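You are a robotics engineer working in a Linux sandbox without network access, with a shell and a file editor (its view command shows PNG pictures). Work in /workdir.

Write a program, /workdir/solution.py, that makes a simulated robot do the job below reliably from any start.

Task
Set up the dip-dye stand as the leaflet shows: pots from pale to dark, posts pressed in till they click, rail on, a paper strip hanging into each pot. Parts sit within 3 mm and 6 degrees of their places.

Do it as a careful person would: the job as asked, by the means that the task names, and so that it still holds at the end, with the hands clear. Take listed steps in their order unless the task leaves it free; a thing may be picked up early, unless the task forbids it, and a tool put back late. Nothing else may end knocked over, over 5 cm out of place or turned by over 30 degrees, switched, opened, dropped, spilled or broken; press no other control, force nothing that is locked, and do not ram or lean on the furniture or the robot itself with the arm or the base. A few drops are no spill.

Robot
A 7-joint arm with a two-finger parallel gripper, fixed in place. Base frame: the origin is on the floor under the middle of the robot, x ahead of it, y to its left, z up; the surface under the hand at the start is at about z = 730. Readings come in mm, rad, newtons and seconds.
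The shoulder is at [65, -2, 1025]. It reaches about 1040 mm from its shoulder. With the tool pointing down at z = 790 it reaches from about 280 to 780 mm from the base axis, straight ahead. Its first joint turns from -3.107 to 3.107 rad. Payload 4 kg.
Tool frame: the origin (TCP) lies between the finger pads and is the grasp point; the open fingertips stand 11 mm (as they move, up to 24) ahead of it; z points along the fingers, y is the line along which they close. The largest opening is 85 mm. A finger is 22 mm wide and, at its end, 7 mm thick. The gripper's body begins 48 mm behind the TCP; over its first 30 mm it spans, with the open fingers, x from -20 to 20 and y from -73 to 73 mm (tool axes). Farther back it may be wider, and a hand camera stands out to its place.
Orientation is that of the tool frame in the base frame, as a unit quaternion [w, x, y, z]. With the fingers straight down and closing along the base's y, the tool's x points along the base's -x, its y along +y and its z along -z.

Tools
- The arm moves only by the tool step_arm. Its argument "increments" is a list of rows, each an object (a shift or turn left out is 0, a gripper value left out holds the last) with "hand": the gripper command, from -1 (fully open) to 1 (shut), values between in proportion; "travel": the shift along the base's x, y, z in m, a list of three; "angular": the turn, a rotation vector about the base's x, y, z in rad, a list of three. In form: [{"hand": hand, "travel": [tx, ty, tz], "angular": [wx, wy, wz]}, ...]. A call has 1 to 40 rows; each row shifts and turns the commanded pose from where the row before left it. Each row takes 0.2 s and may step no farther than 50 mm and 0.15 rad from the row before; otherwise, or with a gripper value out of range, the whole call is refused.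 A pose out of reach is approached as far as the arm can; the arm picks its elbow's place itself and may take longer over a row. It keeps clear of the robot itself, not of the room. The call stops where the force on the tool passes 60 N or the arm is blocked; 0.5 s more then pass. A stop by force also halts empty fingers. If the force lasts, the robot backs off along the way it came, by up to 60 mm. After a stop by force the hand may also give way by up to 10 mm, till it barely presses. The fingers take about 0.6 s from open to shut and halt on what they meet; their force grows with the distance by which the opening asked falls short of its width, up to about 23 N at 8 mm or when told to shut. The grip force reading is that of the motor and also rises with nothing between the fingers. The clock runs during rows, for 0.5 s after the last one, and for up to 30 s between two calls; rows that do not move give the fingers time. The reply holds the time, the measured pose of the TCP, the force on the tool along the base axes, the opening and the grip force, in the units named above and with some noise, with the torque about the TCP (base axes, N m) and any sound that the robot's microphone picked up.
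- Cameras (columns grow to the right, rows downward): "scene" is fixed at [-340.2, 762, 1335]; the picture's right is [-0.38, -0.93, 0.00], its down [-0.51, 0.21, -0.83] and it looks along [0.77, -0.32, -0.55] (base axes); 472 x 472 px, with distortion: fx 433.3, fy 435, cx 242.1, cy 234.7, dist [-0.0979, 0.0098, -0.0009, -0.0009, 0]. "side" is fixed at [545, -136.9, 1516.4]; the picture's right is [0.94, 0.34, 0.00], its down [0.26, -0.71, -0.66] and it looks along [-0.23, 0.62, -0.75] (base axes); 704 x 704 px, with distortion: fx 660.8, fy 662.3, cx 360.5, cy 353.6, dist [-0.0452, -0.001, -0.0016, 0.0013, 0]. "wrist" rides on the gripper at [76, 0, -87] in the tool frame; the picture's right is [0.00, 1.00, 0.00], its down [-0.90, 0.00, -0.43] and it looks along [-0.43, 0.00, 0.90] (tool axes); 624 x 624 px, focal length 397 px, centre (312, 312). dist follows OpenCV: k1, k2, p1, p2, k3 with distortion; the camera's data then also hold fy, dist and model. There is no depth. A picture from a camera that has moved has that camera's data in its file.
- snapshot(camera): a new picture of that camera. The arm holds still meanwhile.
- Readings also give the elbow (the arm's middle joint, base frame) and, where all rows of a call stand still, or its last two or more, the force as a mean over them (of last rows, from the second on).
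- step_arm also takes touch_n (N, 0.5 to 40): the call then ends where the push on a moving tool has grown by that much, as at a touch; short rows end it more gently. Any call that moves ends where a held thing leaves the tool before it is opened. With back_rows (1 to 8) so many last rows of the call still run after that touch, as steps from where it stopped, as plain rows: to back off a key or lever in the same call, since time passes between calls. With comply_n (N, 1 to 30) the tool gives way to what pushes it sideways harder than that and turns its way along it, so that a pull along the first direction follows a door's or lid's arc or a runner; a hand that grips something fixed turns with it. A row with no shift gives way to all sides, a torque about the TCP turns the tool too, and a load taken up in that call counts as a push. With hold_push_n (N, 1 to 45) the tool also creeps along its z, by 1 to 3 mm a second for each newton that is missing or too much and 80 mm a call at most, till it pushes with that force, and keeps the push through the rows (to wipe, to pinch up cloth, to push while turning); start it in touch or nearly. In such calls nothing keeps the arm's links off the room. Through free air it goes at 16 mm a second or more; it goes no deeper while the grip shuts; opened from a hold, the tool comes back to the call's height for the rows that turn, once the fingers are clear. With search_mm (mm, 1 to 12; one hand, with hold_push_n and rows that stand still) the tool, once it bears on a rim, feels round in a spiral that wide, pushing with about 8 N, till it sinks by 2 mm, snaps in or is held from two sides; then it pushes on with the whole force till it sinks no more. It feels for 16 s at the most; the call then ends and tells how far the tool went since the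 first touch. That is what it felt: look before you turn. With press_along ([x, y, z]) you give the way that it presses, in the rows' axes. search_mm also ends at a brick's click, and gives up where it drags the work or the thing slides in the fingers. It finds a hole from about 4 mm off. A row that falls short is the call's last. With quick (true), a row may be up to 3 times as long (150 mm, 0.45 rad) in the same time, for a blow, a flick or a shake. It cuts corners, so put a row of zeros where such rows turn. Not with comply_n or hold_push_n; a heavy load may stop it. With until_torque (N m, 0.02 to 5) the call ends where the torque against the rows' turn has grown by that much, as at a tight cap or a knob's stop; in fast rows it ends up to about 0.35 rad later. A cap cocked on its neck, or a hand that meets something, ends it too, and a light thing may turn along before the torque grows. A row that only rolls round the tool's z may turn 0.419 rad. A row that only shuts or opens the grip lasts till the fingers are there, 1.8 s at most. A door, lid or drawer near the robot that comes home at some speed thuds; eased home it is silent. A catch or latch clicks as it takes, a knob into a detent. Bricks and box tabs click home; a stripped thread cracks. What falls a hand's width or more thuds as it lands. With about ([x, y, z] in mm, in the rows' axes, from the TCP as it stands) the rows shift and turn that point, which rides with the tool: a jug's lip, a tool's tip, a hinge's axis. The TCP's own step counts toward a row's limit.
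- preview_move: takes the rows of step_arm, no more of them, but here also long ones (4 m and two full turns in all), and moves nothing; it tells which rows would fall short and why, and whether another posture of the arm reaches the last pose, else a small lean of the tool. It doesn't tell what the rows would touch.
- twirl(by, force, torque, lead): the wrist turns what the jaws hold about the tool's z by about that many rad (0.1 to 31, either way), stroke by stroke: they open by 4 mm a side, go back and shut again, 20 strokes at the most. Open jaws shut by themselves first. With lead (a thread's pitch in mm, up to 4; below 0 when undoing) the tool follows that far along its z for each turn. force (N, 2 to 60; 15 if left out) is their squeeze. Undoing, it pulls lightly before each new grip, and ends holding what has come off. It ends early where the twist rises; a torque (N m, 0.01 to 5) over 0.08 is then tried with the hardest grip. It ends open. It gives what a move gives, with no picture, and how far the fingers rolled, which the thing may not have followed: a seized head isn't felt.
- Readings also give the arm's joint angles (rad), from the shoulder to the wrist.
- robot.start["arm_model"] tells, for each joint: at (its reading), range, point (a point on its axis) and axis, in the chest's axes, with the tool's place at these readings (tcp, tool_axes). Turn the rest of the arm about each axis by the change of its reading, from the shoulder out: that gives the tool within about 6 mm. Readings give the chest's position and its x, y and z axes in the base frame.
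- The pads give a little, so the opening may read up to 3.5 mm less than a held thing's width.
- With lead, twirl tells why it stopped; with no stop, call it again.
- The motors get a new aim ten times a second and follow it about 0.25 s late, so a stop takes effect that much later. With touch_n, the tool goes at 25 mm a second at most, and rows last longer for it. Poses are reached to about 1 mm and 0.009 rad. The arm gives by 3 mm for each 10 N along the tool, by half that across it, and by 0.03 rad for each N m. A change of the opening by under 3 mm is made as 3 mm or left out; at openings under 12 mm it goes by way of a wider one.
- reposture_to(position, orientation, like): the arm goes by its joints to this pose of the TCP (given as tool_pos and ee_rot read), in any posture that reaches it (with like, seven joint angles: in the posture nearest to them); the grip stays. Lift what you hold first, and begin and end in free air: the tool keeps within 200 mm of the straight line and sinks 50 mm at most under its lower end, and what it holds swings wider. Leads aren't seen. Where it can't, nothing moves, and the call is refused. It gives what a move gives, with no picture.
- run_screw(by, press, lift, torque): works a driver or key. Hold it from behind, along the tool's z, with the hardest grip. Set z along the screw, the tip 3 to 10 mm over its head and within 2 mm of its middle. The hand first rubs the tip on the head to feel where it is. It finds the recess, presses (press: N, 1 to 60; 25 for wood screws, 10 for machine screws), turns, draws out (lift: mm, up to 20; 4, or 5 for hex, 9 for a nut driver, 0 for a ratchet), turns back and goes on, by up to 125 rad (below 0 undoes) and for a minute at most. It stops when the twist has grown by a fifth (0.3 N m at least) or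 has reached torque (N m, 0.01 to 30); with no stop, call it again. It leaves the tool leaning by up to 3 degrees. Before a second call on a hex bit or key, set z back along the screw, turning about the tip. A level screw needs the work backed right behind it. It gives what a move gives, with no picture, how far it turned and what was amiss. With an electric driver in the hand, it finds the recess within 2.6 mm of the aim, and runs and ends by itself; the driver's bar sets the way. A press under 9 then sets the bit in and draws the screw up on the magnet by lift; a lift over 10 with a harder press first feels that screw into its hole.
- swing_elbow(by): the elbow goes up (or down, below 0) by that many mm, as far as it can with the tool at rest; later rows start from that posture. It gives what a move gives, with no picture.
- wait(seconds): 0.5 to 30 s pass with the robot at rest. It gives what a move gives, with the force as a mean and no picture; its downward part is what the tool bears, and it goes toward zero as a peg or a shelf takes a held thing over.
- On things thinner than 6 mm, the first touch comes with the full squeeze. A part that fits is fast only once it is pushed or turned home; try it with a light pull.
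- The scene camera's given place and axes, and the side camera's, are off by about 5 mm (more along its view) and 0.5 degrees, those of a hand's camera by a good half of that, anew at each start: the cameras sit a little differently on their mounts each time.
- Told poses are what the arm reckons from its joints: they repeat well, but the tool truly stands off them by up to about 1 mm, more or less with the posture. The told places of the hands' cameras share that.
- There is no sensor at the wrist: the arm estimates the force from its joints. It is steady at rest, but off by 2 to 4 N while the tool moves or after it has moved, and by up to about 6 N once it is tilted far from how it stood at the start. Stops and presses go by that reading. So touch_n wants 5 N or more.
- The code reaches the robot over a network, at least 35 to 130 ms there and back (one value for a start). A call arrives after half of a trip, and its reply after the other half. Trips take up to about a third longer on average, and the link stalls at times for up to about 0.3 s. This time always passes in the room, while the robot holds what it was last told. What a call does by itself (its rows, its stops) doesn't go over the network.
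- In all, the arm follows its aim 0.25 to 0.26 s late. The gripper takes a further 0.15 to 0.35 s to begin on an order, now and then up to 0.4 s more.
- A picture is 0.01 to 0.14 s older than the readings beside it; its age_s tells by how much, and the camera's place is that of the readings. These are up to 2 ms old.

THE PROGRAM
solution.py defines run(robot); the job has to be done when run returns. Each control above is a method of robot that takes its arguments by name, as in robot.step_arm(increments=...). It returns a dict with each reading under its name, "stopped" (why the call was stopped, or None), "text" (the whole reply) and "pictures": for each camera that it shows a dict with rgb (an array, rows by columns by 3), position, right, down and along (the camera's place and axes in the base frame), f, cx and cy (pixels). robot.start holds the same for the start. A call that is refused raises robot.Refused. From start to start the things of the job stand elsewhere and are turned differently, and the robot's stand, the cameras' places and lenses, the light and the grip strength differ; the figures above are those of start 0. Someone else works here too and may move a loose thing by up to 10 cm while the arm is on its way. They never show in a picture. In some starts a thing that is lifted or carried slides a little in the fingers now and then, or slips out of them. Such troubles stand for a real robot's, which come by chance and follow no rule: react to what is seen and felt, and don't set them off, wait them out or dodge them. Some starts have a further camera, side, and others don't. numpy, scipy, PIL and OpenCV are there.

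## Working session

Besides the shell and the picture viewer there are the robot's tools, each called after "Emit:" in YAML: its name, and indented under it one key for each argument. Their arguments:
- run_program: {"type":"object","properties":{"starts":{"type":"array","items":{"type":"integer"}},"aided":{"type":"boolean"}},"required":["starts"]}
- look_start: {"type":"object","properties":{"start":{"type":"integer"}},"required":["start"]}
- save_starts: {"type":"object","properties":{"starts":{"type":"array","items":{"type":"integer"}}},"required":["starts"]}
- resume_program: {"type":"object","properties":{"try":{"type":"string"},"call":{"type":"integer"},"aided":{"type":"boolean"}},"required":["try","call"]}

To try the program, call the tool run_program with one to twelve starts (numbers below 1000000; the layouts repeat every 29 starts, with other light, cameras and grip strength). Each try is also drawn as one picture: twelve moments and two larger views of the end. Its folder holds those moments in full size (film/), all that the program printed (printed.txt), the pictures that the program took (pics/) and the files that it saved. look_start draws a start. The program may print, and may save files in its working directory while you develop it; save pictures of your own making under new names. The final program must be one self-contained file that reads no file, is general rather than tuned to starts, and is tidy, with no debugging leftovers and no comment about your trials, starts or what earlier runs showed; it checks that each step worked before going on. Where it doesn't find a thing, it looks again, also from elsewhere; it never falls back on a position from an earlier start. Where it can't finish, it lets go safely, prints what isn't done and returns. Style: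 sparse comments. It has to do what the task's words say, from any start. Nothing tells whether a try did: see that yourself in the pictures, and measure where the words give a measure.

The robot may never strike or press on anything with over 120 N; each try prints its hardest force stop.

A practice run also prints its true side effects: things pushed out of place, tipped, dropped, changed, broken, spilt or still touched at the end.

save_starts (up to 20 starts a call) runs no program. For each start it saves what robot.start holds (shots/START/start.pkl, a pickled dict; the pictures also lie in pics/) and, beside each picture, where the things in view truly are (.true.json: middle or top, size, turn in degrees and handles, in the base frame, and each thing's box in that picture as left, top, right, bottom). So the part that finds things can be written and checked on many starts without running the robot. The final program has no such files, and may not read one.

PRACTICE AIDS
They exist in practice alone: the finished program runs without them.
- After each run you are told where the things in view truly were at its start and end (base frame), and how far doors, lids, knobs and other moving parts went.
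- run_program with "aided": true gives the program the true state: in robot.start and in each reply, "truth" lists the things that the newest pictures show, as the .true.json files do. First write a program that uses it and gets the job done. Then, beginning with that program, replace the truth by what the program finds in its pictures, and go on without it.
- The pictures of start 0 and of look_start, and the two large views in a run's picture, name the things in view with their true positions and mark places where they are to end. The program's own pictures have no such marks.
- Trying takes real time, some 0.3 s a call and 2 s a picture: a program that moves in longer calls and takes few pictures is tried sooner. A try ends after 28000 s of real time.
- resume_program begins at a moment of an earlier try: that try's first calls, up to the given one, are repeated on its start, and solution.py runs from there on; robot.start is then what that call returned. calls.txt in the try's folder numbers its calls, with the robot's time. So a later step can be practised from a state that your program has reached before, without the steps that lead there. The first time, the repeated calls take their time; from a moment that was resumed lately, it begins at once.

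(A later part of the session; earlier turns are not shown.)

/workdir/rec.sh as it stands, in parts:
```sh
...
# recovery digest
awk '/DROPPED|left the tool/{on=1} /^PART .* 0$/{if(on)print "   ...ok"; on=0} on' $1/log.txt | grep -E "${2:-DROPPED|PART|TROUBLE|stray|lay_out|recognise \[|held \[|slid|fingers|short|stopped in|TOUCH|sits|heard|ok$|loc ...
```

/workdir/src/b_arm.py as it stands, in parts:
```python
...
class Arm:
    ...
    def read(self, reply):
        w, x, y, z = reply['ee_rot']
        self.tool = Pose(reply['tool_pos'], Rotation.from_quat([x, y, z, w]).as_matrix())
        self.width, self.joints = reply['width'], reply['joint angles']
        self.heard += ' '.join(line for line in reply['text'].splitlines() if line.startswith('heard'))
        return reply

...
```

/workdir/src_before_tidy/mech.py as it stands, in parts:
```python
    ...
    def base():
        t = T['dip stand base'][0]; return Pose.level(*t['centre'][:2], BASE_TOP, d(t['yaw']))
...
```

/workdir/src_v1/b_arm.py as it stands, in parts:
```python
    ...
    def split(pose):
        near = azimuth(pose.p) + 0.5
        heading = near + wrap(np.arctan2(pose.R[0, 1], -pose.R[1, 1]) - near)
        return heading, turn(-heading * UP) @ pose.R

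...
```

Emit:
run_program:
  starts: [112,113,114,115,116,117,118,119,120,121,122,123]

```text
start 112: the program ran to its end; ended at 387 s after 243 calls; force stops 0; side effects: none; picture: runs/026_start112/film.png
truly, at the start (base frame, mm): dip stand base middle [429.0, 442.0, 743.0], turned -43.0 degrees; cream dye pot middle [308.0, 725.0, 762.0], turned -45.0 degrees; yellow dye pot middle [145.0, 689.0, 762.0], turned -45.0 degrees; orange dye pot middle [209.0, 626.0, 762.0], turned -45.0 degrees; red dye pot middle [244.0, 788.0, 762.0], turned -45.0 degrees; brown dye pot middle [226.0, 707.0, 762.0], turned -45.0 degrees; slotted rail middle [526.0, 530.0, 736.0], turned -48.0 degrees; paper strip middle [630.0, 175.0, 796.0], turned -51.0 degrees; paper strip middle [663.0, 201.0, 796.0], turned -51.0 degrees; paper strip middle [695.0, 227.0, 796.0], turned -51.0 degrees; paper strip middle [728.0, 254.0, 796.0], turned -51.0 degrees; paper strip middle [761.0, 280.0, 796.0], turned -51.0 degrees; rail post middle [610.0, 278.0, 799.0], turned -51.0 degrees; rail post middle [664.0, 322.0, 799.0], turned -51.0 degrees; strip holder middle [667.0, 262.0, 780.0], turned -51.0 degrees
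truly, at the end (base frame, mm): dip stand base middle [429.0, 442.0, 743.0], turned -43.0 degrees; cream dye pot middle [348.0, 519.0, 774.0], turned 20.0 degrees; yellow dye pot middle [389.0, 479.0, 774.0], turned 8.0 degrees; orange dye pot middle [430.0, 442.0, 774.0], turned 15.0 degrees; red dye pot middle [471.0, 403.0, 774.0], turned 15.0 degrees; brown dye pot middle [512.0, 365.0, 774.0], turned 15.0 degrees; slotted rail middle [429.0, 442.0, 847.0], turned -43.0 degrees; paper strip middle [348.0, 519.0, 819.0], turned -44.0 degrees; paper strip middle [389.0, 481.0, 819.0], turned -44.0 degrees; paper strip middle [429.0, 442.0, 819.0], turned -44.0 degrees; paper strip middle [470.0, 403.0, 819.0], turned -44.0 degrees; paper strip middle [511.0, 366.0, 819.0], turned -43.0 degrees; rail post middle [311.0, 552.0, 802.0], turned -32.0 degrees; rail post middle [548.0, 331.0, 802.0], turned -32.0 degrees; dip stand leaflet middle [625.0, 694.0, 863.0], turned -40.0 degrees; strip holder middle [667.0, 262.0, 780.0], turned -51.0 degrees
The stand is set up.

start 113: the program ran to its end; ended at 414 s after 244 calls; force stops 0; side effects: none; picture: runs/026_start113/film.png
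truly, at the start (base frame, mm): dip stand base middle [433.0, 390.0, 743.0], turned -44.0 degrees; cream dye pot middle [302.0, 645.0, 762.0], turned -48.0 degrees; yellow dye pot middle [138.0, 619.0, 762.0], turned -48.0 degrees; orange dye pot middle [198.0, 552.0, 762.0], turned -48.0 degrees; red dye pot middle [242.0, 712.0, 762.0], turned -48.0 degrees; brown dye pot middle [220.0, 632.0, 762.0], turned -48.0 degrees; slotted rail middle [531.0, 456.0, 736.0], turned -41.0 degrees; paper strip middle [636.0, 101.0, 796.0], turned -47.0 degrees; paper strip middle [666.0, 129.0, 796.0], turned -47.0 degrees; paper strip middle [697.0, 158.0, 796.0], turned -47.0 degrees; paper strip middle [728.0, 187.0, 796.0], turned -47.0 degrees; paper strip middle [758.0, 215.0, 796.0], turned -47.0 degrees; rail post middle [608.0, 202.0, 799.0], turned -47.0 degrees; rail post middle [659.0, 250.0, 799.0], turned -47.0 degrees; strip holder middle [666.0, 191.0, 780.0], turned -47.0 degrees
truly, at the end (base frame, mm): dip stand base middle [433.0, 390.0, 743.0], turned -44.0 degrees; cream dye pot middle [353.0, 468.0, 774.0], turned 18.0 degrees; yellow dye pot middle [393.0, 429.0, 774.0], turned 4.0 degrees; orange dye pot middle [433.0, 390.0, 774.0], turned 11.0 degrees; red dye pot middle [473.0, 350.0, 774.0], turned 12.0 degrees; brown dye pot middle [513.0, 312.0, 774.0], turned 11.0 degrees; slotted rail middle [433.0, 391.0, 847.0], turned -44.0 degrees; paper strip middle [352.0, 469.0, 819.0], turned -46.0 degrees; paper strip middle [393.0, 430.0, 819.0], turned -44.0 degrees; paper strip middle [432.0, 390.0, 819.0], turned -44.0 degrees; paper strip middle [472.0, 352.0, 819.0], turned -45.0 degrees; paper strip middle [512.0, 311.0, 819.0], turned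 -45.0 degrees; rail post middle [317.0, 503.0, 802.0], turned -19.0 degrees; rail post middle [549.0, 277.0, 802.0], turned -24.0 degrees; dip stand leaflet middle [680.0, 615.0, 863.0], turned -57.0 degrees; strip holder middle [666.0, 191.0, 780.0], turned -47.0 degrees
The stand is set up.

start 114: the program ran to its end; ended at 431 s after 266 calls; force stops 0; side effects: none; picture: runs/026_start114/film.png
truly, at the start (base frame, mm): dip stand base middle [372.0, 354.0, 743.0], turned -25.0 degrees; cream dye pot middle [261.0, 618.0, 762.0], turned -45.0 degrees; yellow dye pot middle [98.0, 583.0, 762.0], turned -45.0 degrees; orange dye pot middle [162.0, 519.0, 762.0], turned -45.0 degrees; red dye pot middle [197.0, 682.0, 762.0], turned -45.0 degrees; brown dye pot middle [180.0, 601.0, 762.0], turned -45.0 degrees; slotted rail middle [492.0, 432.0, 736.0], turned -46.0 degrees; paper strip middle [602.0, 59.0, 796.0], turned -52.0 degrees; paper strip middle [635.0, 85.0, 796.0], turned -52.0 degrees; paper strip middle [668.0, 111.0, 796.0], turned -52.0 degrees; paper strip middle [701.0, 137.0, 796.0], turned -52.0 degrees; paper strip middle [734.0, 163.0, 796.0], turned -52.0 degrees; rail post middle [583.0, 162.0, 799.0], turned -52.0 degrees; rail post middle [638.0, 205.0, 799.0], turned -52.0 degrees; dye tray middle [180.0, 601.0, 736.0], turned -45.0 degrees; dip stand leaflet middle [629.0, 582.0, 863.0], turned -45.0 degrees
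truly, at the end (base frame, mm): dip stand base middle [372.0, 354.0, 743.0], turned -25.0 degrees; cream dye pot middle [271.0, 402.0, 774.0], turned 97.0 degrees; yellow dye pot middle [321.0, 378.0, 774.0], turned 23.0 degrees; orange dye pot middle [372.0, 354.0, 774.0], turned 30.0 degrees; red dye pot middle [422.0, 329.0, 774.0], turned 41.0 degrees; brown dye pot middle [473.0, 306.0, 774.0], turned 30.0 degrees; slotted rail middle [373.0, 354.0, 847.0], turned -26.0 degrees; paper strip middle [271.0, 401.0, 819.0], turned -26.0 degrees; paper strip middle [322.0, 378.0, 819.0], turned -26.0 degrees; paper strip middle [373.0, 353.0, 819.0], turned -26.0 degrees; paper strip middle [422.0, 330.0, 819.0], turned -26.0 degrees; paper strip middle [474.0, 306.0, 819.0], turned -26.0 degrees; rail post middle [226.0, 423.0, 802.0], turned -5.0 degrees; rail post middle [518.0, 284.0, 802.0], turned -7.0 degrees; dip stand leaflet middle [629.0, 582.0, 863.0], turned -45.0 degrees; dye tray middle [180.0, 601.0, 736.0], turned -45.0 degrees
The stand is set up.

start 115: the program ran to its end; ended at 400 s after 245 calls; force stops 0; side effects: none; picture: runs/026_start115/film.png
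truly, at the start (base frame, mm): dip stand base middle [455.0, 429.0, 743.0], turned -44.0 degrees; cream dye pot middle [351.0, 689.0, 762.0], turned -48.0 degrees; yellow dye pot middle [186.0, 663.0, 762.0], turned -48.0 degrees; orange dye pot middle [246.0, 596.0, 762.0], turned -48.0 degrees; red dye pot middle [291.0, 756.0, 762.0], turned -48.0 degrees; brown dye pot middle [269.0, 676.0, 762.0], turned -48.0 degrees; slotted rail middle [544.0, 492.0, 736.0], turned -38.0 degrees; paper strip middle [667.0, 131.0, 796.0], turned -53.0 degrees; paper strip middle [701.0, 156.0, 796.0], turned -53.0 degrees; paper strip middle [734.0, 181.0, 796.0], turned -53.0 degrees; paper strip middle [768.0, 206.0, 796.0], turned -53.0 degrees; paper strip middle [801.0, 231.0, 796.0], turned -53.0 degrees; rail post middle [651.0, 235.0, 799.0], turned -53.0 degrees; rail post middle [707.0, 277.0, 799.0], turned -53.0 degrees
truly, at the end (base frame, mm): dip stand base middle [455.0, 429.0, 743.0], turned -44.0 degrees; cream dye pot middle [374.0, 507.0, 774.0], turned 20.0 degrees; yellow dye pot middle [415.0, 468.0, 774.0], turned 8.0 degrees; orange dye pot middle [455.0, 429.0, 774.0], turned 14.0 degrees; red dye pot middle [494.0, 390.0, 774.0], turned 14.0 degrees; brown dye pot middle [535.0, 351.0, 774.0], turned 11.0 degrees; slotted rail middle [454.0, 430.0, 847.0], turned -44.0 degrees; paper strip middle [374.0, 508.0, 819.0], turned -45.0 degrees; paper strip middle [414.0, 469.0, 819.0], turned -45.0 degrees; paper strip middle [455.0, 430.0, 819.0], turned -45.0 degrees; paper strip middle [494.0, 390.0, 819.0], turned -45.0 degrees; paper strip middle [534.0, 352.0, 819.0], turned -44.0 degrees; rail post middle [339.0, 542.0, 802.0], turned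 -30.0 degrees; rail post middle [571.0, 316.0, 802.0], turned -31.0 degrees; dip stand leaflet middle [694.0, 648.0, 863.0], turned -43.0 degrees; dye tray middle [269.0, 676.0, 736.0], turned -48.0 degrees
The stand is set up.

start 116: the program ran to its end; ended at 398 s after 248 calls; force stops 0; side effects: none; picture: runs/026_start116/film.png
truly, at the start (base frame, mm): dip stand base middle [351.0, 461.0, 743.0], turned -42.0 degrees; cream dye pot middle [234.0, 708.0, 762.0], turned -46.0 degrees; yellow dye pot middle [70.0, 676.0, 762.0], turned -46.0 degrees; orange dye pot middle [132.0, 611.0, 762.0], turned -46.0 degrees; red dye pot middle [171.0, 773.0, 762.0], turned -46.0 degrees; brown dye pot middle [152.0, 692.0, 762.0], turned -46.0 degrees; slotted rail middle [437.0, 555.0, 736.0], turned -48.0 degrees; paper strip middle [577.0, 168.0, 796.0], turned -43.0 degrees; paper strip middle [606.0, 199.0, 796.0], turned -43.0 degrees; paper strip middle [634.0, 230.0, 796.0], turned -43.0 degrees; paper strip middle [663.0, 260.0, 796.0], turned -43.0 degrees; paper strip middle [692.0, 291.0, 796.0], turned -43.0 degrees; rail post middle [543.0, 267.0, 799.0], turned -43.0 degrees; rail post middle [590.0, 319.0, 799.0], turned -43.0 degrees; strip holder middle [601.0, 260.0, 780.0], turned -43.0 degrees
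truly, at the end (base frame, mm): dip stand base middle [351.0, 461.0, 743.0], turned -42.0 degrees; cream dye pot middle [268.0, 535.0, 774.0], turned 27.0 degrees; yellow dye pot middle [309.0, 498.0, 774.0], turned 4.0 degrees; orange dye pot middle [351.0, 461.0, 774.0], turned 9.0 degrees; red dye pot middle [393.0, 424.0, 774.0], turned 11.0 degrees; brown dye pot middle [435.0, 387.0, 774.0], turned 10.0 degrees; slotted rail middle [351.0, 462.0, 847.0], turned -42.0 degrees; paper strip middle [267.0, 536.0, 819.0], turned -42.0 degrees; paper strip middle [309.0, 499.0, 819.0], turned -42.0 degrees; paper strip middle [350.0, 462.0, 819.0], turned -41.0 degrees; paper strip middle [392.0, 424.0, 819.0], turned -41.0 degrees; paper strip middle [434.0, 387.0, 819.0], turned -41.0 degrees; rail post middle [230.0, 569.0, 802.0], turned -24.0 degrees; rail post middle [472.0, 354.0, 802.0], turned -26.0 degrees; dip stand leaflet middle [577.0, 711.0, 863.0], turned -51.0 degrees; strip holder middle [601.0, 260.0, 780.0], turned -43.0 degrees
The stand is set up.

start 117: the program ran to its end; ended at 393 s after 250 calls; force stops 0; side effects: none; picture: runs/026_start117/film.png
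truly, at the start (base frame, mm): dip stand base middle [354.0, 354.0, 743.0], turned -42.0 degrees; cream dye pot middle [198.0, 613.0, 762.0], turned -51.0 degrees; yellow dye pot middle [33.0, 594.0, 762.0], turned -51.0 degrees; orange dye pot middle [90.0, 524.0, 762.0], turned -51.0 degrees; red dye pot middle [141.0, 683.0, 762.0], turned -51.0 degrees; brown dye pot middle [115.0, 604.0, 762.0], turned -51.0 degrees; slotted rail middle [424.0, 421.0, 736.0], turned -44.0 degrees; paper strip middle [540.0, 67.0, 796.0], turned -59.0 degrees; paper strip middle [576.0, 89.0, 796.0], turned -59.0 degrees; paper strip middle [612.0, 110.0, 796.0], turned -59.0 degrees; paper strip middle [648.0, 132.0, 796.0], turned -59.0 degrees; paper strip middle [684.0, 154.0, 796.0], turned -59.0 degrees; rail post middle [534.0, 172.0, 799.0], turned -59.0 degrees; rail post middle [594.0, 208.0, 799.0], turned -59.0 degrees; dip stand leaflet middle [539.0, 589.0, 863.0], turned -44.0 degrees; dye tray middle [115.0, 604.0, 736.0], turned -51.0 degrees
truly, at the end (base frame, mm): dip stand base middle [354.0, 354.0, 743.0], turned -42.0 degrees; cream dye pot middle [270.0, 428.0, 774.0], turned 20.0 degrees; yellow dye pot middle [313.0, 391.0, 774.0], turned -5.0 degrees; orange dye pot middle [354.0, 354.0, 774.0], turned 1.0 degrees; red dye pot middle [396.0, 316.0, 774.0], turned 4.0 degrees; brown dye pot middle [438.0, 280.0, 774.0], turned 3.0 degrees; slotted rail middle [353.0, 355.0, 847.0], turned -42.0 degrees; paper strip middle [270.0, 429.0, 819.0], turned -42.0 degrees; paper strip middle [312.0, 393.0, 819.0], turned -42.0 degrees; paper strip middle [353.0, 355.0, 819.0], turned -42.0 degrees; paper strip middle [395.0, 318.0, 819.0], turned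 -42.0 degrees; paper strip middle [438.0, 281.0, 819.0], turned -43.0 degrees; rail post middle [232.0, 462.0, 802.0], turned -31.0 degrees; rail post middle [475.0, 247.0, 802.0], turned -32.0 degrees; dip stand leaflet middle [539.0, 589.0, 863.0], turned -44.0 degrees; strip holder middle [589.0, 149.0, 780.0], turned -59.0 degrees
The stand is set up.

start 118: the program ran to its end; ended at 397 s after 266 calls; force stops 0; side effects: none; picture: runs/026_start118/film.png
truly, at the start (base frame, mm): dip stand base middle [246.0, 508.0, 743.0], turned -49.0 degrees; cream dye pot middle [116.0, 750.0, 762.0], turned -49.0 degrees; yellow dye pot middle [-49.0, 725.0, 762.0], turned -49.0 degrees; orange dye pot middle [11.0, 658.0, 762.0], turned -49.0 degrees; red dye pot middle [57.0, 818.0, 762.0], turned -49.0 degrees; brown dye pot middle [34.0, 738.0, 762.0], turned -49.0 degrees; slotted rail middle [355.0, 565.0, 736.0], turned -51.0 degrees; paper strip middle [456.0, 204.0, 796.0], turned -56.0 degrees; paper strip middle [491.0, 228.0, 796.0], turned -56.0 degrees; paper strip middle [526.0, 252.0, 796.0], turned -56.0 degrees; paper strip middle [560.0, 276.0, 796.0], turned -56.0 degrees; paper strip middle [595.0, 299.0, 796.0], turned -56.0 degrees; rail post middle [444.0, 309.0, 799.0], turned -56.0 degrees; rail post middle [502.0, 348.0, 799.0], turned -56.0 degrees; strip holder middle [500.0, 289.0, 780.0], turned -56.0 degrees
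truly, at the end (base frame, mm): dip stand base middle [246.0, 508.0, 743.0], turned -49.0 degrees; cream dye pot middle [173.0, 593.0, 774.0], turned -3.0 degrees; yellow dye pot middle [210.0, 550.0, 774.0], turned -16.0 degrees; orange dye pot middle [246.0, 508.0, 774.0], turned -12.0 degrees; red dye pot middle [283.0, 465.0, 774.0], turned -8.0 degrees; brown dye pot middle [319.0, 423.0, 774.0], turned -9.0 degrees; slotted rail middle [246.0, 509.0, 847.0], turned -49.0 degrees; paper strip middle [173.0, 594.0, 819.0], turned -49.0 degrees; paper strip middle [209.0, 551.0, 819.0], turned -49.0 degrees; paper strip middle [246.0, 508.0, 819.0], turned -49.0 degrees; paper strip middle [282.0, 466.0, 819.0], turned -49.0 degrees; paper strip middle [318.0, 423.0, 819.0], turned -49.0 degrees; rail post middle [140.0, 631.0, 802.0], turned -54.0 degrees; rail post middle [351.0, 385.0, 802.0], turned -53.0 degrees; dip stand leaflet middle [448.0, 725.0, 863.0], turned -54.0 degrees; dye tray middle [34.0, 738.0, 736.0], turned -49.0 degrees
The stand is set up.

start 119: the program ran to its end; ended at 405 s after 249 calls; force stops 0; side effects: none; picture: runs/026_start119/film.png
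truly, at the start (base frame, mm): dip stand base middle [255.0, 476.0, 743.0], turned -52.0 degrees; cream dye pot middle [151.0, 776.0, 762.0], turned -49.0 degrees; yellow dye pot middle [-14.0, 753.0, 762.0], turned -49.0 degrees; orange dye pot middle [45.0, 684.0, 762.0], turned -49.0 degrees; red dye pot middle [92.0, 844.0, 762.0], turned -49.0 degrees; brown dye pot middle [69.0, 764.0, 762.0], turned -49.0 degrees; slotted rail middle [337.0, 587.0, 736.0], turned -56.0 degrees; paper strip middle [467.0, 206.0, 796.0], turned -45.0 degrees; paper strip middle [497.0, 235.0, 796.0], turned -45.0 degrees; paper strip middle [527.0, 265.0, 796.0], turned -45.0 degrees; paper strip middle [556.0, 295.0, 796.0], turned -45.0 degrees; paper strip middle [586.0, 325.0, 796.0], turned -45.0 degrees; rail post middle [436.0, 306.0, 799.0], turned -45.0 degrees; rail post middle [486.0, 356.0, 799.0], turned -45.0 degrees; dye tray middle [69.0, 764.0, 736.0], turned -49.0 degrees
truly, at the end (base frame, mm): dip stand base middle [255.0, 476.0, 743.0], turned -52.0 degrees; cream dye pot middle [186.0, 564.0, 774.0], turned -14.0 degrees; yellow dye pot middle [220.0, 520.0, 774.0], turned -16.0 degrees; orange dye pot middle [255.0, 476.0, 774.0], turned -11.0 degrees; red dye pot middle [290.0, 433.0, 774.0], turned -8.0 degrees; brown dye pot middle [325.0, 388.0, 774.0], turned -10.0 degrees; slotted rail middle [256.0, 476.0, 847.0], turned -52.0 degrees; paper strip middle [186.0, 563.0, 819.0], turned -51.0 degrees; paper strip middle [221.0, 520.0, 819.0], turned -51.0 degrees; paper strip middle [256.0, 476.0, 819.0], turned -51.0 degrees; paper strip middle [291.0, 433.0, 819.0], turned -51.0 degrees; paper strip middle [326.0, 388.0, 819.0], turned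 -52.0 degrees; rail post middle [155.0, 603.0, 802.0], turned -45.0 degrees; rail post middle [356.0, 349.0, 802.0], turned -43.0 degrees; dip stand leaflet middle [455.0, 731.0, 863.0], turned -42.0 degrees; strip holder middle [495.0, 297.0, 780.0], turned -45.0 degrees
The stand is set up.

start 120: the program ran to its end; ended at 389 s after 252 calls; force stops 0; side effects: none; picture: runs/026_start120/film.png
truly, at the start (base frame, mm): dip stand base middle [344.0, 406.0, 743.0], turned -50.0 degrees; cream dye pot middle [211.0, 681.0, 762.0], turned -38.0 degrees; yellow dye pot middle [54.0, 628.0, 762.0], turned -38.0 degrees; orange dye pot middle [124.0, 572.0, 762.0], turned -38.0 degrees; red dye pot middle [141.0, 737.0, 762.0], turned -38.0 degrees; brown dye pot middle [133.0, 655.0, 762.0], turned -38.0 degrees; slotted rail middle [416.0, 490.0, 736.0], turned -42.0 degrees; paper strip middle [538.0, 135.0, 796.0], turned -45.0 degrees; paper strip middle [568.0, 165.0, 796.0], turned -45.0 degrees; paper strip middle [598.0, 194.0, 796.0], turned -45.0 degrees; paper strip middle [627.0, 224.0, 796.0], turned -45.0 degrees; paper strip middle [657.0, 254.0, 796.0], turned -45.0 degrees; rail post middle [507.0, 235.0, 799.0], turned -45.0 degrees; rail post middle [556.0, 285.0, 799.0], turned -45.0 degrees; strip holder middle [566.0, 226.0, 780.0], turned -45.0 degrees; dip stand leaflet middle [549.0, 662.0, 863.0], turned -59.0 degrees
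truly, at the end (base frame, mm): dip stand base middle [344.0, 406.0, 743.0], turned -50.0 degrees; cream dye pot middle [272.0, 492.0, 774.0], turned 14.0 degrees; yellow dye pot middle [309.0, 449.0, 774.0], turned 0.0 degrees; orange dye pot middle [344.0, 406.0, 774.0], turned 8.0 degrees; red dye pot middle [381.0, 363.0, 774.0], turned 8.0 degrees; brown dye pot middle [416.0, 321.0, 774.0], turned 7.0 degrees; slotted rail middle [345.0, 406.0, 847.0], turned -50.0 degrees; paper strip middle [273.0, 492.0, 819.0], turned -51.0 degrees; paper strip middle [310.0, 451.0, 819.0], turned -51.0 degrees; paper strip middle [345.0, 406.0, 819.0], turned -50.0 degrees; paper strip middle [380.0, 364.0, 819.0], turned -50.0 degrees; paper strip middle [417.0, 320.0, 819.0], turned -50.0 degrees; rail post middle [240.0, 531.0, 802.0], turned -33.0 degrees; rail post middle [448.0, 282.0, 802.0], turned -35.0 degrees; dip stand leaflet middle [549.0, 662.0, 863.0], turned -59.0 degrees; strip holder middle [566.0, 226.0, 780.0], turned -45.0 degrees
The stand is set up.

start 121: the program ran to its end; ended at 406 s after 244 calls; force stops 0; side effects: none; picture: runs/026_start121/film.png
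truly, at the start (base frame, mm): dip stand base middle [310.0, 512.0, 743.0], turned -37.0 degrees; cream dye pot middle [157.0, 777.0, 762.0], turned -52.0 degrees; yellow dye pot middle [-9.0, 761.0, 762.0], turned -52.0 degrees; orange dye pot middle [47.0, 690.0, 762.0], turned -52.0 degrees; red dye pot middle [101.0, 847.0, 762.0], turned -52.0 degrees; brown dye pot middle [74.0, 769.0, 762.0], turned -52.0 degrees; slotted rail middle [383.0, 609.0, 736.0], turned -39.0 degrees; paper strip middle [503.0, 241.0, 796.0], turned -45.0 degrees; paper strip middle [532.0, 271.0, 796.0], turned -45.0 degrees; paper strip middle [562.0, 301.0, 796.0], turned -45.0 degrees; paper strip middle [592.0, 330.0, 796.0], turned -45.0 degrees; paper strip middle [622.0, 360.0, 796.0], turned -45.0 degrees; rail post middle [472.0, 342.0, 799.0], turned -45.0 degrees; rail post middle [521.0, 391.0, 799.0], turned -45.0 degrees; dye tray middle [74.0, 769.0, 736.0], turned -52.0 degrees
truly, at the end (base frame, mm): dip stand base middle [310.0, 512.0, 743.0], turned -37.0 degrees; cream dye pot middle [221.0, 579.0, 774.0], turned 8.0 degrees; yellow dye pot middle [266.0, 545.0, 774.0], turned -3.0 degrees; orange dye pot middle [311.0, 512.0, 774.0], turned 0.0 degrees; red dye pot middle [355.0, 478.0, 774.0], turned 5.0 degrees; brown dye pot middle [401.0, 445.0, 774.0], turned 3.0 degrees; slotted rail middle [311.0, 513.0, 847.0], turned -37.0 degrees; paper strip middle [222.0, 580.0, 819.0], turned -38.0 degrees; paper strip middle [266.0, 546.0, 819.0], turned -37.0 degrees; paper strip middle [312.0, 513.0, 819.0], turned -37.0 degrees; paper strip middle [356.0, 480.0, 819.0], turned -37.0 degrees; paper strip middle [400.0, 446.0, 819.0], turned -38.0 degrees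; rail post middle [180.0, 609.0, 802.0], turned -31.0 degrees; rail post middle [440.0, 415.0, 802.0], turned -32.0 degrees; dip stand leaflet middle [496.0, 766.0, 863.0], turned -48.0 degrees; strip holder middle [530.0, 332.0, 780.0], turned -45.0 degrees
The stand is set up.

start 122: the program ran to its end; ended at 403 s after 252 calls; force stops 0; side effects: none; picture: runs/026_start122/film.png
truly, at the start (base frame, mm): dip stand base middle [334.0, 405.0, 743.0], turned -29.0 degrees; cream dye pot middle [196.0, 673.0, 762.0], turned -48.0 degrees; yellow dye pot middle [32.0, 647.0, 762.0], turned -48.0 degrees; orange dye pot middle [92.0, 580.0, 762.0], turned -48.0 degrees; red dye pot middle [136.0, 740.0, 762.0], turned -48.0 degrees; brown dye pot middle [114.0, 660.0, 762.0], turned -48.0 degrees; slotted rail middle [432.0, 502.0, 736.0], turned -43.0 degrees; paper strip middle [535.0, 130.0, 796.0], turned -50.0 degrees; paper strip middle [567.0, 157.0, 796.0], turned -50.0 degrees; paper strip middle [599.0, 185.0, 796.0], turned -50.0 degrees; paper strip middle [631.0, 212.0, 796.0], turned -50.0 degrees; paper strip middle [663.0, 239.0, 796.0], turned -50.0 degrees; rail post middle [512.0, 233.0, 799.0], turned -50.0 degrees; rail post middle [565.0, 278.0, 799.0], turned -50.0 degrees; strip holder middle [570.0, 219.0, 780.0], turned -50.0 degrees
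truly, at the end (base frame, mm): dip stand base middle [334.0, 405.0, 743.0], turned -29.0 degrees; cream dye pot middle [236.0, 459.0, 774.0], turned 5.0 degrees; yellow dye pot middle [285.0, 431.0, 774.0], turned 11.0 degrees; orange dye pot middle [334.0, 404.0, 774.0], turned 16.0 degrees; red dye pot middle [384.0, 378.0, 774.0], turned 18.0 degrees; brown dye pot middle [432.0, 351.0, 774.0], turned 17.0 degrees; slotted rail middle [334.0, 405.0, 847.0], turned -29.0 degrees; paper strip middle [236.0, 458.0, 819.0], turned -29.0 degrees; paper strip middle [285.0, 433.0, 819.0], turned -29.0 degrees; paper strip middle [334.0, 405.0, 819.0], turned -29.0 degrees; paper strip middle [382.0, 377.0, 819.0], turned -29.0 degrees; paper strip middle [432.0, 350.0, 819.0], turned -30.0 degrees; rail post middle [192.0, 483.0, 802.0], turned -16.0 degrees; rail post middle [476.0, 327.0, 802.0], turned -17.0 degrees; dip stand leaflet middle [540.0, 651.0, 863.0], turned -47.0 degrees; strip holder middle [569.0, 219.0, 780.0], turned -50.0 degrees
The stand is set up.

start 123: the program ran to its end; ended at 459 s after 272 calls; force stops 0; side effects: none; picture: runs/026_start123/film.png
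truly, at the start (base frame, mm): dip stand base middle [424.0, 404.0, 743.0], turned -41.0 degrees; cream dye pot middle [305.0, 639.0, 762.0], turned -46.0 degrees; yellow dye pot middle [142.0, 605.0, 762.0], turned -46.0 degrees; orange dye pot middle [205.0, 541.0, 762.0], turned -46.0 degrees; red dye pot middle [242.0, 703.0, 762.0], turned -46.0 degrees; brown dye pot middle [223.0, 622.0, 762.0], turned -46.0 degrees; slotted rail middle [536.0, 469.0, 736.0], turned -49.0 degrees; paper strip middle [642.0, 99.0, 796.0], turned -47.0 degrees; paper strip middle [672.0, 127.0, 796.0], turned -47.0 degrees; paper strip middle [703.0, 156.0, 796.0], turned -47.0 degrees; paper strip middle [734.0, 184.0, 796.0], turned -47.0 degrees; paper strip middle [765.0, 213.0, 796.0], turned -47.0 degrees; rail post middle [614.0, 200.0, 799.0], turned -47.0 degrees; rail post middle [665.0, 248.0, 799.0], turned -47.0 degrees; strip holder middle [673.0, 189.0, 780.0], turned -47.0 degrees
truly, at the end (base frame, mm): dip stand base middle [424.0, 404.0, 743.0], turned -41.0 degrees; cream dye pot middle [340.0, 478.0, 774.0], turned 30.0 degrees; yellow dye pot middle [382.0, 441.0, 774.0], turned 11.0 degrees; orange dye pot middle [424.0, 404.0, 774.0], turned 18.0 degrees; red dye pot middle [466.0, 367.0, 774.0], turned 18.0 degrees; brown dye pot middle [509.0, 330.0, 774.0], turned 18.0 degrees; slotted rail middle [424.0, 404.0, 847.0], turned -42.0 degrees; paper strip middle [339.0, 477.0, 819.0], turned -41.0 degrees; paper strip middle [382.0, 440.0, 819.0], turned -42.0 degrees; paper strip middle [424.0, 404.0, 819.0], turned -42.0 degrees; paper strip middle [466.0, 367.0, 819.0], turned -42.0 degrees; paper strip middle [507.0, 330.0, 819.0], turned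 -42.0 degrees; rail post middle [303.0, 511.0, 802.0], turned -11.0 degrees; rail post middle [546.0, 297.0, 802.0], turned -9.0 degrees; dip stand leaflet middle [678.0, 603.0, 863.0], turned -53.0 degrees; dye tray middle [223.0, 622.0, 736.0], turned -46.0 degrees
The stand is set up.
```

```bash
cd /workdir && ls runs/026_start112 runs/026_start112/film | head -40; ls runs/026_start112/pics | head -5; head -5 runs/026_start112/calls.txt; grep -c snap runs/026_start112/calls.txt; grep -rl "truly" runs/026_start112 | head
```

```text
runs/026_start112:
calls.txt
film
film.png
pics
printed.txt
solution.py

runs/026_start112/film:
00_0s.png
01_22s.png
02_40s.png
03_65s.png
04_89s.png
05_109s.png
06_143s.png
07_170s.png
08_214s.png
09_267s.png
10_314s.png
11_387s.png
000_scene.json
000_scene.png
000_side.json
000_side.png
000_wrist.json
1 0.1 s snapshot
2 4.0 s swing_elbow
3 10.4 s step_arm
4 10.5 s snapshot
5 15.7 s step_arm
72
```

View /workdir/runs/026_start123/film.png

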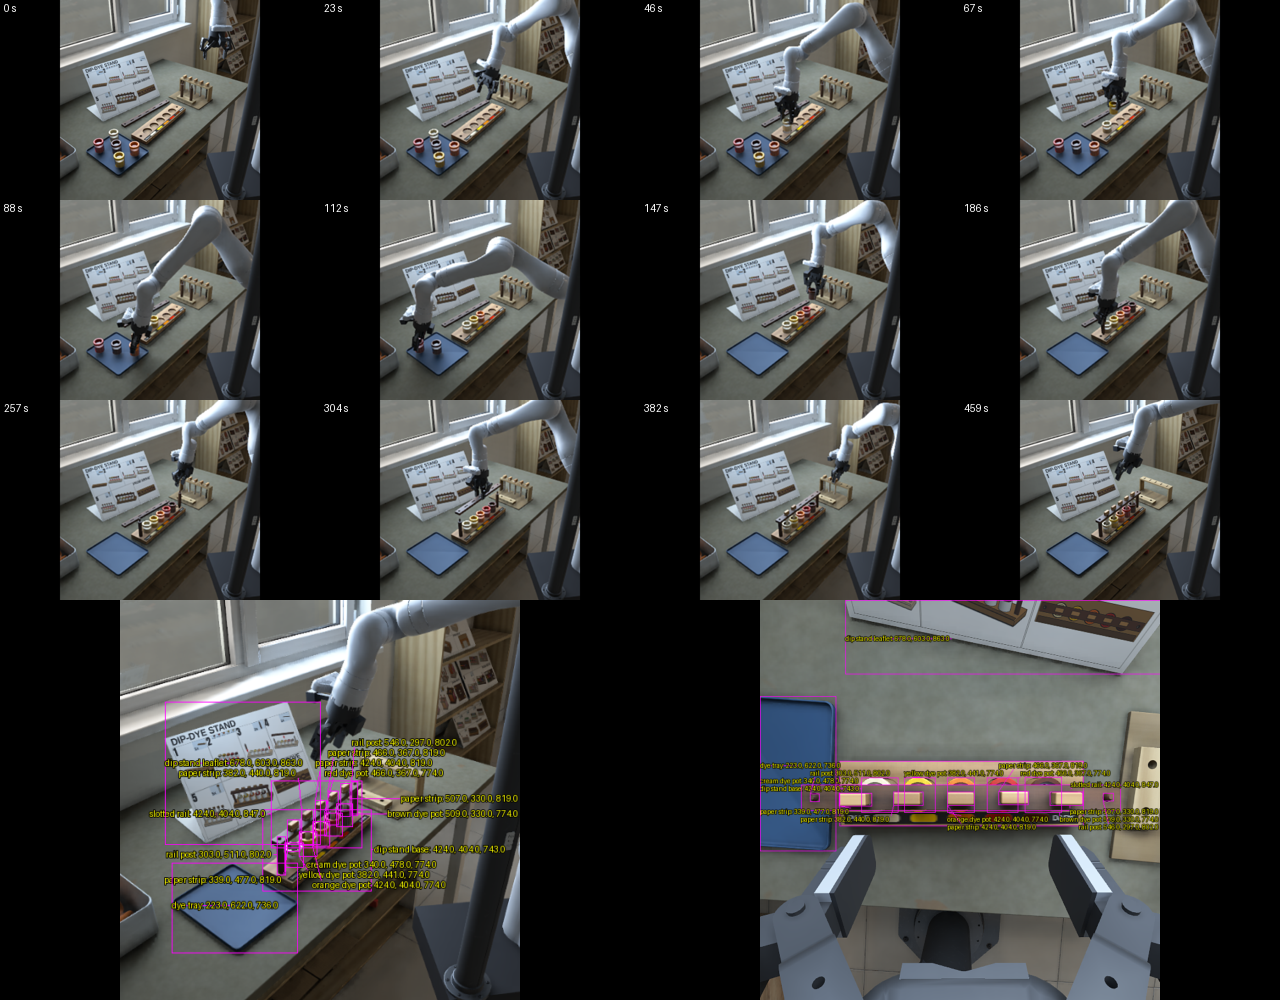

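```bash
cd /workdir && cat > meas.py <<'EOF'
import sys, numpy as np
# line: start, base, 5 pots, rail, 5 strips, 2 posts (x y each)
for l in sys.stdin.read().strip().split('\n'):
    v=list(map(float,l.split())); s=int(v[0]); P=np.array(v[1:]).reshape(-1,2)
    u=P[13]-P[12]; u/=np.linalg.norm(u)
    xs=np.r_[56*np.arange(-2,3),0,56*np.arange(-2,3),-162,162]
    e=np.linalg.norm(P[1:]-P[0]-xs[:,None]*u,axis=1)
    print(s,'pots %.1f rail %.1f strips %.1f posts %.1f'%(e[:5].max(),e[5],e[6:11].max(),e[11:].max()))
EOF
python meas.py <<'EOF'
112 429 442 348 519 389 479 430 442 471 403 512 365 429 442 348 519 389 481 429 442 470 403 511 366 311 552 548 331
113 433 390 353 468 393 429 433 390 473 350 513 312 433 391 352 469 393 430 432 390 472 352 512 311 317 503 549 277
114 372 354 271 402 321 378 372 354 422 329 473 306 373 354 271 401 322 378 373 353 422 330 474 306 226 423 518 284
115 455 429 374 507 415 468 455 429 494 390 535 351 454 430 374 508 414 469 455 430 494 390 534 352 339 542 571 316
116 351 461 268 535 309 498 351 461 393 424 435 387 351 462 267 536 309 499 350 462 392 424 434 387 230 569 472 354
117 354 354 270 428 313 391 354 354 396 316 438 280 353 355 270 429 312 393 353 355 395 318 438 281 232 462 475 247
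118 246 508 173 593 210 550 246 508 283 465 319 423 246 509 173 594 209 551 246 508 282 466 318 423 140 631 351 385
119 255 476 186 564 220 520 255 476 290 433 325 388 256 476 186 563 221 520 256 476 291 433 326 388 155 603 356 349
120 344 406 272 492 309 449 344 406 381 363 416 321 345 406 273 492 310 451 345 406 380 364 417 320 240 531 448 282
121 310 512 221 579 266 545 311 512 355 478 401 445 311 513 222 580 266 546 312 513 356 480 400 446 180 609 440 415
122 334 405 236 459 285 431 334 404 384 378 432 351 334 405 236 458 285 433 334 405 382 377 432 350 192 483 476 327
123 424 404 340 478 382 441 424 404 466 367 509 330 424 404 339 477 382 440 424 404 466 367 507 330 303 511 546 297
EOF
for r in runs/026_*; do echo $r $(grep -vE "snapshot|step_arm|swing_elbow" $r/calls.txt | wc -l) $(grep -iE "stop|block|left" $r/calls.txt | wc -l) $(wc -l < $r/calls.txt); done; sed -n '125,140p' runs/026_start123/calls.txt
```

```text
112 pots 1.5 rail 0.0 strips 1.3 posts 0.7
113 pots 0.9 rail 1.0 strips 1.5 posts 0.1
114 pots 1.1 rail 1.0 strips 1.4 posts 0.7
115 pots 1.1 rail 1.4 strips 1.7 posts 0.1
116 pots 0.8 rail 1.0 strips 1.4 posts 0.6
117 pots 0.9 rail 1.4 strips 1.9 posts 0.9
118 pots 0.7 rail 1.0 strips 1.0 posts 0.5
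119 pots 0.9 rail 1.0 strips 1.5 posts 0.5
120 pots 1.1 rail 1.0 strips 2.8 posts 0.7
121 pots 1.2 rail 1.4 strips 2.2 posts 0.2
122 pots 1.0 rail 0.0 strips 1.5 posts 0.0
123 pots 0.9 rail 0.0 strips 1.4 posts 0.6
runs/026_start112 0 0 243
runs/026_start113 0 0 244
runs/026_start114 0 0 266
runs/026_start115 0 0 245
runs/026_start116 0 0 248
runs/026_start117 0 0 250
runs/026_start118 0 0 266
runs/026_start119 0 0 249
runs/026_start120 0 0 252
runs/026_start121 0 0 244
runs/026_start122 0 0 252
runs/026_start123 0 0 272
125 225.5 s step_arm
126 225.6 s snapshot
127 226.5 s step_arm
128 227.9 s step_arm
129 228.9 s step_arm
130 231.8 s step_arm
131 233.3 s step_arm
132 234.1 s step_arm
133 235.6 s step_arm
134 235.7 s snapshot
135 237.2 s step_arm
136 237.3 s snapshot
137 238.9 s step_arm
138 239.0 s snapshot
139 240.5 s step_arm
140 240.6 s snapshot
```

```bash
cd /workdir && cat > bias.py <<'EOF'
import re,glob,sys,numpy as np
np.set_printoptions(precision=2,suppress=True,linewidth=200)
def vec(s): return np.array(s.replace(',',' ').split(),float)
R=[];S=[];SB=[];HR=[]
for f in sorted(sum([glob.glob(f'runs/{p}*/log.txt') for p in sys.argv[1:]],[])):
    part=None;base=rail=None;first=True
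    for l in open(f):
        if l.startswith('PART'): part=l; first=True
        m=re.match(r'\s+(base|rail|sits) \[([^\]]*)\] yaw (\S+) tilt \S+ seen \S+ sup (\S+)',l)
        if not m: continue
        p=vec(m[2]);y=np.radians(float(m[3]))
        if m[1]=='base': base=(p,y)
        elif m[1]=='rail': rail=(p,y)
        elif float(m[4])>0.6 and first:
            first=False
            c,s=np.cos(base[1]),np.sin(base[1]); M=np.array([[c,s],[-s,c]])
            if 'rail' in part: R.append(np.r_[M@(p-base[0])[:2],np.degrees((y-base[1]+np.pi/2)%np.pi-np.pi/2)])
            if 'strip' in part:
                k=int(part.split()[2])-3
                S.append(M@(p-rail[0])[:2]-[56*k,56*k*np.sin((rail[1]-base[1]+np.pi/2)%np.pi-np.pi/2)]); SB.append(M@(p-base[0])[:2]-[56*k,0])
for n,a in (('rail',R),('strip-rail',S),('strip-base',SB)):
    a=np.array(a); r=np.linalg.norm(a[:,:2],axis=1); print(n,len(a),'mean',a.mean(0),'sd',a.std(0),'min',a.min(0),'max',a.max(0),'r pct',np.percentile(r,[50,90,99,100]))
EOF
python bias.py 023 024 025; grep -h -A22 "PART the rail 0" runs/025_start75/log.txt | head -0; awk '/PART the rail 0/{on=1} /PART strip 2/{on=0} on' runs/025_start75/log.txt | sed 's/ q \[.*\] t / t /; s/np.float64//g; s/ \+/ /g' | cut -c1-200 | grep -vE "PIC|rails|NEWPL"
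```

```text
rail 28 mean [-0.38  0.34 -0.14] sd [0.43 0.28 0.11] min [-1.27 -0.26 -0.35] max [0.48 0.96 0.05] r pct [0.56 1.14 1.29 1.3 ]
strip-rail 133 mean [0.07 0.5 ] sd [0.42 0.57] min [-1.48 -1.  ] max [1.46 1.59] r pct [0.75 1.4  1.59 1.63]
strip-base 133 mean [-0.47  0.46] sd [0.6  0.64] min [-2.03 -1.33] max [0.8  2.06] r pct [0.96 1.6  2.08 2.18]
PART the rail 0
 send 6 {} 85 to [ 441. 442.1 1046.4] err [-0.7 -0.2 -0. ] [-0.02 -0.09 0.01] F [-1.2, 0.4, -0.2] w 85.1 t 284.9 
 send 21 {} 45.0 to [487.1 493.8 816.5] err [-0.2 0.1 -0.7] [ 0.04 0.11 -0.04] F [-2.1, -0.4, 0.7] w 45.2 t 291.2 
 recognise [487.3 492.6 741.2] yaw 137.00 tilt 0.03 seen 0.81 sup 0.98 [ 0.2 -1.3 -0.9] TRUE slotted [487.0, 492.0, 736.0] yaw -43.0 tilt 0
 send 12 {'touch_n': 8} None to [487.3 492.6 755.7] err [-0.8 -0.4 -1.3] [ 0.04 0.11 -0.07] F [-1.3, -0.8, 0.1] w 45.2 t 294.6 
 recognise [488. 492.2 741.3] yaw 137.03 tilt 0.11 seen 0.48 sup 0.98 [ 0.7 -0.4 0.2] TRUE slotted [487.0, 492.0, 736.0] yaw -43.0 tilt 0
 send 1 {'touch_n': 8} None to [488. 492.2 755.8] err [-1.4 0.1 -1. ] [ 0.04 0.11 -0.1 ] F [-1.1, -0.9, 0.2] w 45.2 t 295.6 
 fingers 0.0 w 28.1 24.7 F [-1.5, -0.5, -0.5] [487.6 491.5 754.7] 
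 send 1 {} None to [488. 492.2 770.8] err [-1.4 -0.5 -1.1] [ 0.04 0.11 -0.1 ] F [-2.6, 0.5, -1.1] w 28.1 t 298.1 
 send 12 {} None to [407.5 417.2 913.4] err [-0.8 -1.4 -0.8] [ 0.01 0.36 -0.27] F [-1.9, -0.1, 0.0] w 28.1 t 301.1 
 held [406.9 415.9 899.1] yaw 141.84 tilt 0.42 seen 0.58 sup 0.82 [-0.32 -0.29 -0.11] [ 0.02 0.64 -0.09] TRUE slotted [406.0, 416.0, 894.0] yaw -38.0 tilt 0
 base [406.8 416.9 756.2] yaw -37.81 tilt 0.00 seen 0.22 sup 0.93 TRUE dip [406.0, 416.0, 743.0] yaw -38.0 tilt 0
 miss 1.85 above 12.9
 send 4 {'touch_n': 8} None to [406.6 416.6 899.7] err [-0.4 -0.9 -1.7] [0.04 0.09 0.12] F [-0.5, 1.3, -0.8] w 28.1 t 302.7 
 held [406.2 415.8 884.1] yaw 142.37 tilt 0.16 seen 0.58 sup 0.81 [ 0.03 0.15 -0.46] [ 0.04 -0.05 0.05] TRUE slotted [405.0, 416.0, 879.0] yaw -38.0 tilt 1
 base [406.1 417.2 756.3] yaw -37.82 tilt 0.00 seen 0.22 sup 0.94 TRUE dip [406.0, 416.0, 743.0] yaw -38.0 tilt 0
 miss 1.74 above -2.2
 send 1 {} None to [406. 417. 893.2] err [-0.8 -0.9 -0.8] [0.04 0.15 0.19] F [-0.7, 0.8, -0.9] w 28.1 t 303.8 
 send 1 {} None to [406.6 417.7 891. ] err [-0.6 -0.2 -1.7] [ 0.06 0.25 -0.17] F [-1.5, -0.2, -1.4] w 28.1 t 304.6 
 steer 1.19
 send 1 {} None to [406.7 417.3 890.9] err [-0.5 0.3 -1.1] [ 0.08 0.34 -0.34] F [-1.4, -0.5, -1.7] w 28.1 t 305.4 
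 steer 1.36
 send 1 {} None to [406.6 416.9 889.8] err [ 0. -0.4 -1.1] [ 0.1 0.43 -0.04] F [-2.2, -0.7, -2.4] w 28.1 t 306.2 
 steer 0.94
 send 1 {} None to [406.2 417.3 889.3] err [-1. -0.9 -1. ] [0.12 0.53 0.07] F [-1.1, -0.5, -2.2] w 28.1 t 307.0 
 steer 1.61
 send 17 {'touch_n': 7} None to [406.2 417.3 863.2] err [-0.1 -0.6 2.8] [-0.17 0.02 0.07] F [-1.0, -0.4, 1.3] w 28.1 t 311.1 stopped in row 17: TOUCH
 short -2.2 miss 0.86
 fingers 45.0 w 45.2 0.0 F [-2.0, 1.2, 1.4] [405.1 417.1 865.5] 
 send 3 {} None to [406.1 416.7 926. ] err [-0.7 -0.2 0.3] [ 0.11 -0.04 -0.11] F [-2.8, -0.1, 0.1] w 45.2 t 313.4 
 base [406. 417.3 755.9] yaw -37.76 tilt 0.00 seen 0.45 sup 0.94 TRUE dip [406.0, 416.0, 743.0] yaw -38.0 tilt 0
 sits [405.7 417.2 852.9] yaw -37.85 tilt 0.16 seen 0.81 sup 0.85 [-0.12 -0.31 -1.05] [-0.09 0.16] TRUE slotted [406.0, 417.0, 847.0] yaw -38.0 tilt 0
PART strip 1 0
 send 23 {} 85 to [ 585.8 202.4 1046.1] err [-0. -0.2 -0.1] [ 0.29 -0.22 0. ] F [-3.5, -0.7, 0.1] w 85.1 t 318.9 
 locate 0.75 [636.9 226.5 729.9] yaw -45.21 tilt 0.02 seen 1.00 sup 0.88
 in holder [(0.98), (0.8), (1.0), (0.87), (1.0)]
 send 5 {} 40.0 to [607.2 134.2 914.1] err [-0.3 -0.4 -0.7] [ 0.32 -0.25 -0.38] F [-2.4, -0.7, 1.6] w 40.3 t 321.9 
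 recognise [608.8 135.8 850.6] yaw 44.60 tilt 0.00 seen 1.00 sup 0.91 [0.2 0.2 0.6] TRUE paper [609.0, 135.0, 796.0] yaw -45.0 tilt 0
 send 11 {'touch_n': 8} None to [607.4 134.4 859.7] err [-0.7 -0.4 -0.4] [ 0.28 -0.15 -0.26] F [-0.7, 0.3, 1.4] w 40.3 t 325.1 
 recognise [608.6 135.7 850.8] yaw 44.54 tilt 0.09 seen 1.00 sup 1.00 [-0.2 -0.1 0.2] TRUE paper [609.0, 135.0, 796.0] yaw -45.0 tilt 0
 fingers 21.5 w 27.7 14.4 F [-0.9, 0.2, 1.2] [606.8 134. 859.4] 
 send 7 {} None to [607.4 134.4 955.7] err [-0.6 -0.6 0.2] [ 0.28 -0.15 -0.26] F [0.8, -0.2, -1.0] w 27.7 t 329.1 
 send 17 {} None to [315.9 484. 998.6] err [-0. -0.3 -0.2] [ 0.06 -0.02 -0.5 ] F [-3.1, 0.5, 0.5] w 27.7 t 333.1 
 held [317.2 486.1 989.8] yaw 51.75 tilt 0.67 seen 1.00 sup 1.00 [0.26 0.44 0.07] [ 0.64 -0.08 0.01] TRUE paper [316.0, 486.0, 935.0] yaw -38.0 tilt 1
 base [406.4 417.6 756.2] yaw -37.72 tilt 0.00 seen 0.30 sup 1.00 TRUE dip [406.0, 416.0, 743.0] yaw -38.0 tilt 0
 rail [405.5 417.6 854.2] yaw -37.87 tilt 0.00 seen 0.67 sup 0.73 TRUE slotted [406.0, 417.0, 847.0] yaw -38.0 tilt 0
 miss 0.97 above -0.4
 send 2 {} None to [315.7 484. 977.8] err [-0.4 -0.8 -0.2] [ 0.3 -0.21 -0.26] F [-3.3, 1.6, 1.8] w 27.7 t 334.4 
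 send 1 {} None to [315.9 484.5 974.9] err [-0.5 -0.6 -0. ] [ 0.49 -0.32 -0.57] F [-3.4, 1.5, 0.9] w 27.7 t 335.1 
 steer 0.54
 send 29 {'touch_n': 7} None to [315.4 483.9 876.8] err [0.3 1.1 5.5] [-0.07 0.08 0.26] F [-2.4, 0.9, 0.6] w 27.7 t 341.7 stopped in row 29: TOUCH
 short -0.5 miss 1.51
 send 1 {} None to [315.7 484.3 883.8] err [-0.4 -0.8 -0.5] [-0.33 -0.17 -0.04] F [-2.0, 0.0, -0.4] w 27.7 t 342.5 
 steer 0.64
 send 1 {} None to [315.9 484.6 884.3] err [-0.1 -0.7 0.3] [-0. 0.32 -0.15] F [-2.4, -0.5, -1.4] w 27.7 t 343.3 
 steer 0.02
 fingers 40.0 w 39.6 0.1 F [-3.0, -0.4, -1.4] [316.2 484.2 884.2] 
 send 3 {} None to [315.9 484.6 939.3] err [-0.2 -0.7 0.2] [-0.42 0.1 -0.05] F [-2.9, 1.0, -0.7] w 39.6 t 345.7 
 base [406.2 416.6 756.2] yaw -37.78 tilt 0.00 seen 0.19 sup 1.00 TRUE dip [406.0, 416.0, 743.0] yaw -38.0 tilt 0
 rail [405.8 416.5 854.2] yaw -37.91 tilt 0.00 seen 0.43 sup 0.77 TRUE slotted [406.0, 417.0, 847.0] yaw -38.0 tilt 0
 sits [317.4 486.1 874.4] yaw 51.90 tilt 0.03 seen 1.00 sup 0.85 [0.51 0.53 0.23] [-0.19 0.03] TRUE paper [317.0, 486.0, 819.0] yaw -38.0 tilt 0
```

```bash
cd /workdir && cat > ends026.txt <<'EOF'
112 429 442 348 519 389 479 430 442 471 403 512 365 429 442 348 519 389 481 429 442 470 403 511 366 311 552 548 331
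113 433 390 353 468 393 429 433 390 473 350 513 312 433 391 352 469 393 430 432 390 472 352 512 311 317 503 549 277
114 372 354 271 402 321 378 372 354 422 329 473 306 373 354 271 401 322 378 373 353 422 330 474 306 226 423 518 284
115 455 429 374 507 415 468 455 429 494 390 535 351 454 430 374 508 414 469 455 430 494 390 534 352 339 542 571 316
116 351 461 268 535 309 498 351 461 393 424 435 387 351 462 267 536 309 499 350 462 392 424 434 387 230 569 472 354
117 354 354 270 428 313 391 354 354 396 316 438 280 353 355 270 429 312 393 353 355 395 318 438 281 232 462 475 247
118 246 508 173 593 210 550 246 508 283 465 319 423 246 509 173 594 209 551 246 508 282 466 318 423 140 631 351 385
119 255 476 186 564 220 520 255 476 290 433 325 388 256 476 186 563 221 520 256 476 291 433 326 388 155 603 356 349
120 344 406 272 492 309 449 344 406 381 363 416 321 345 406 273 492 310 451 345 406 380 364 417 320 240 531 448 282
121 310 512 221 579 266 545 311 512 355 478 401 445 311 513 222 580 266 546 312 513 356 480 400 446 180 609 440 415
122 334 405 236 459 285 431 334 404 384 378 432 351 334 405 236 458 285 433 334 405 382 377 432 350 192 483 476 327
123 424 404 340 478 382 441 424 404 466 367 509 330 424 404 339 477 382 440 424 404 466 367 507 330 303 511 546 297
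EOF
cat > meas2.py <<'EOF'
import sys, numpy as np
np.set_printoptions(precision=2,suppress=True,linewidth=200)
A=[]
for l in open(sys.argv[1]):
    v=list(map(float,l.split())); P=np.array(v[1:]).reshape(-1,2)
    u=P[13]-P[12]; u/=np.linalg.norm(u); M=np.array([u,[-u[1],u[0]]])
    xs=np.r_[56*np.arange(-2,3),0,56*np.arange(-2,3),-162,162]
    A.append((P[1:]-(P[0]+P[12]+P[13])/3)@M.T-np.c_[xs,0*xs])
A=np.array(A)
for n,s in (('pots',slice(0,5)),('rail',slice(5,6)),('strips',slice(6,11))):
    a=A[:,s].reshape(-1,2); print(n,a.mean(0),a.std(0),np.linalg.norm(a,axis=1).max().round(2))
print(np.linalg.norm(A[:,6:11],axis=2).max(1))
EOF
python meas2.py ends026.txt; ls runs/026_start120/pics | tail -4;  ls runs/026_start120/pics | head -16 | tr '\n' ' '; cat runs/026_start120/pics/$(ls runs/026_start120/pics | grep json | tail -1)
```

```text
pots [0.24 0.03] [0.5  0.42] 1.35
rail [-0.21  0.43] [0.66 0.45] 1.41
strips [-0.21  0.22] [0.67 0.85] 2.54
[1.3  1.55 1.2  1.68 1.2  1.58 1.02 1.29 2.54 2.24 1.5  1.64]
288_wrist.json
288_wrist.png
290_wrist.json
290_wrist.png
000_scene.json 000_scene.png 000_side.json 000_side.png 000_wrist.json 000_wrist.png 001_scene.json 001_scene.png 004_wrist.json 004_wrist.png 006_wrist.json 006_wrist.png 010_wrist.json 010_wrist.png 013_wrist.json 013_wrist.png {"position": [371.3, 427.1, 1130.9], "right": [0.6365, -0.7713, -0.0043], "down": [-0.7643, -0.6315, 0.1303], "along": [-0.1031, -0.0797, -0.9915], "f": 397.1, "cx": 312.0, "cy": 312.0, "age_s": 0.037}
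```

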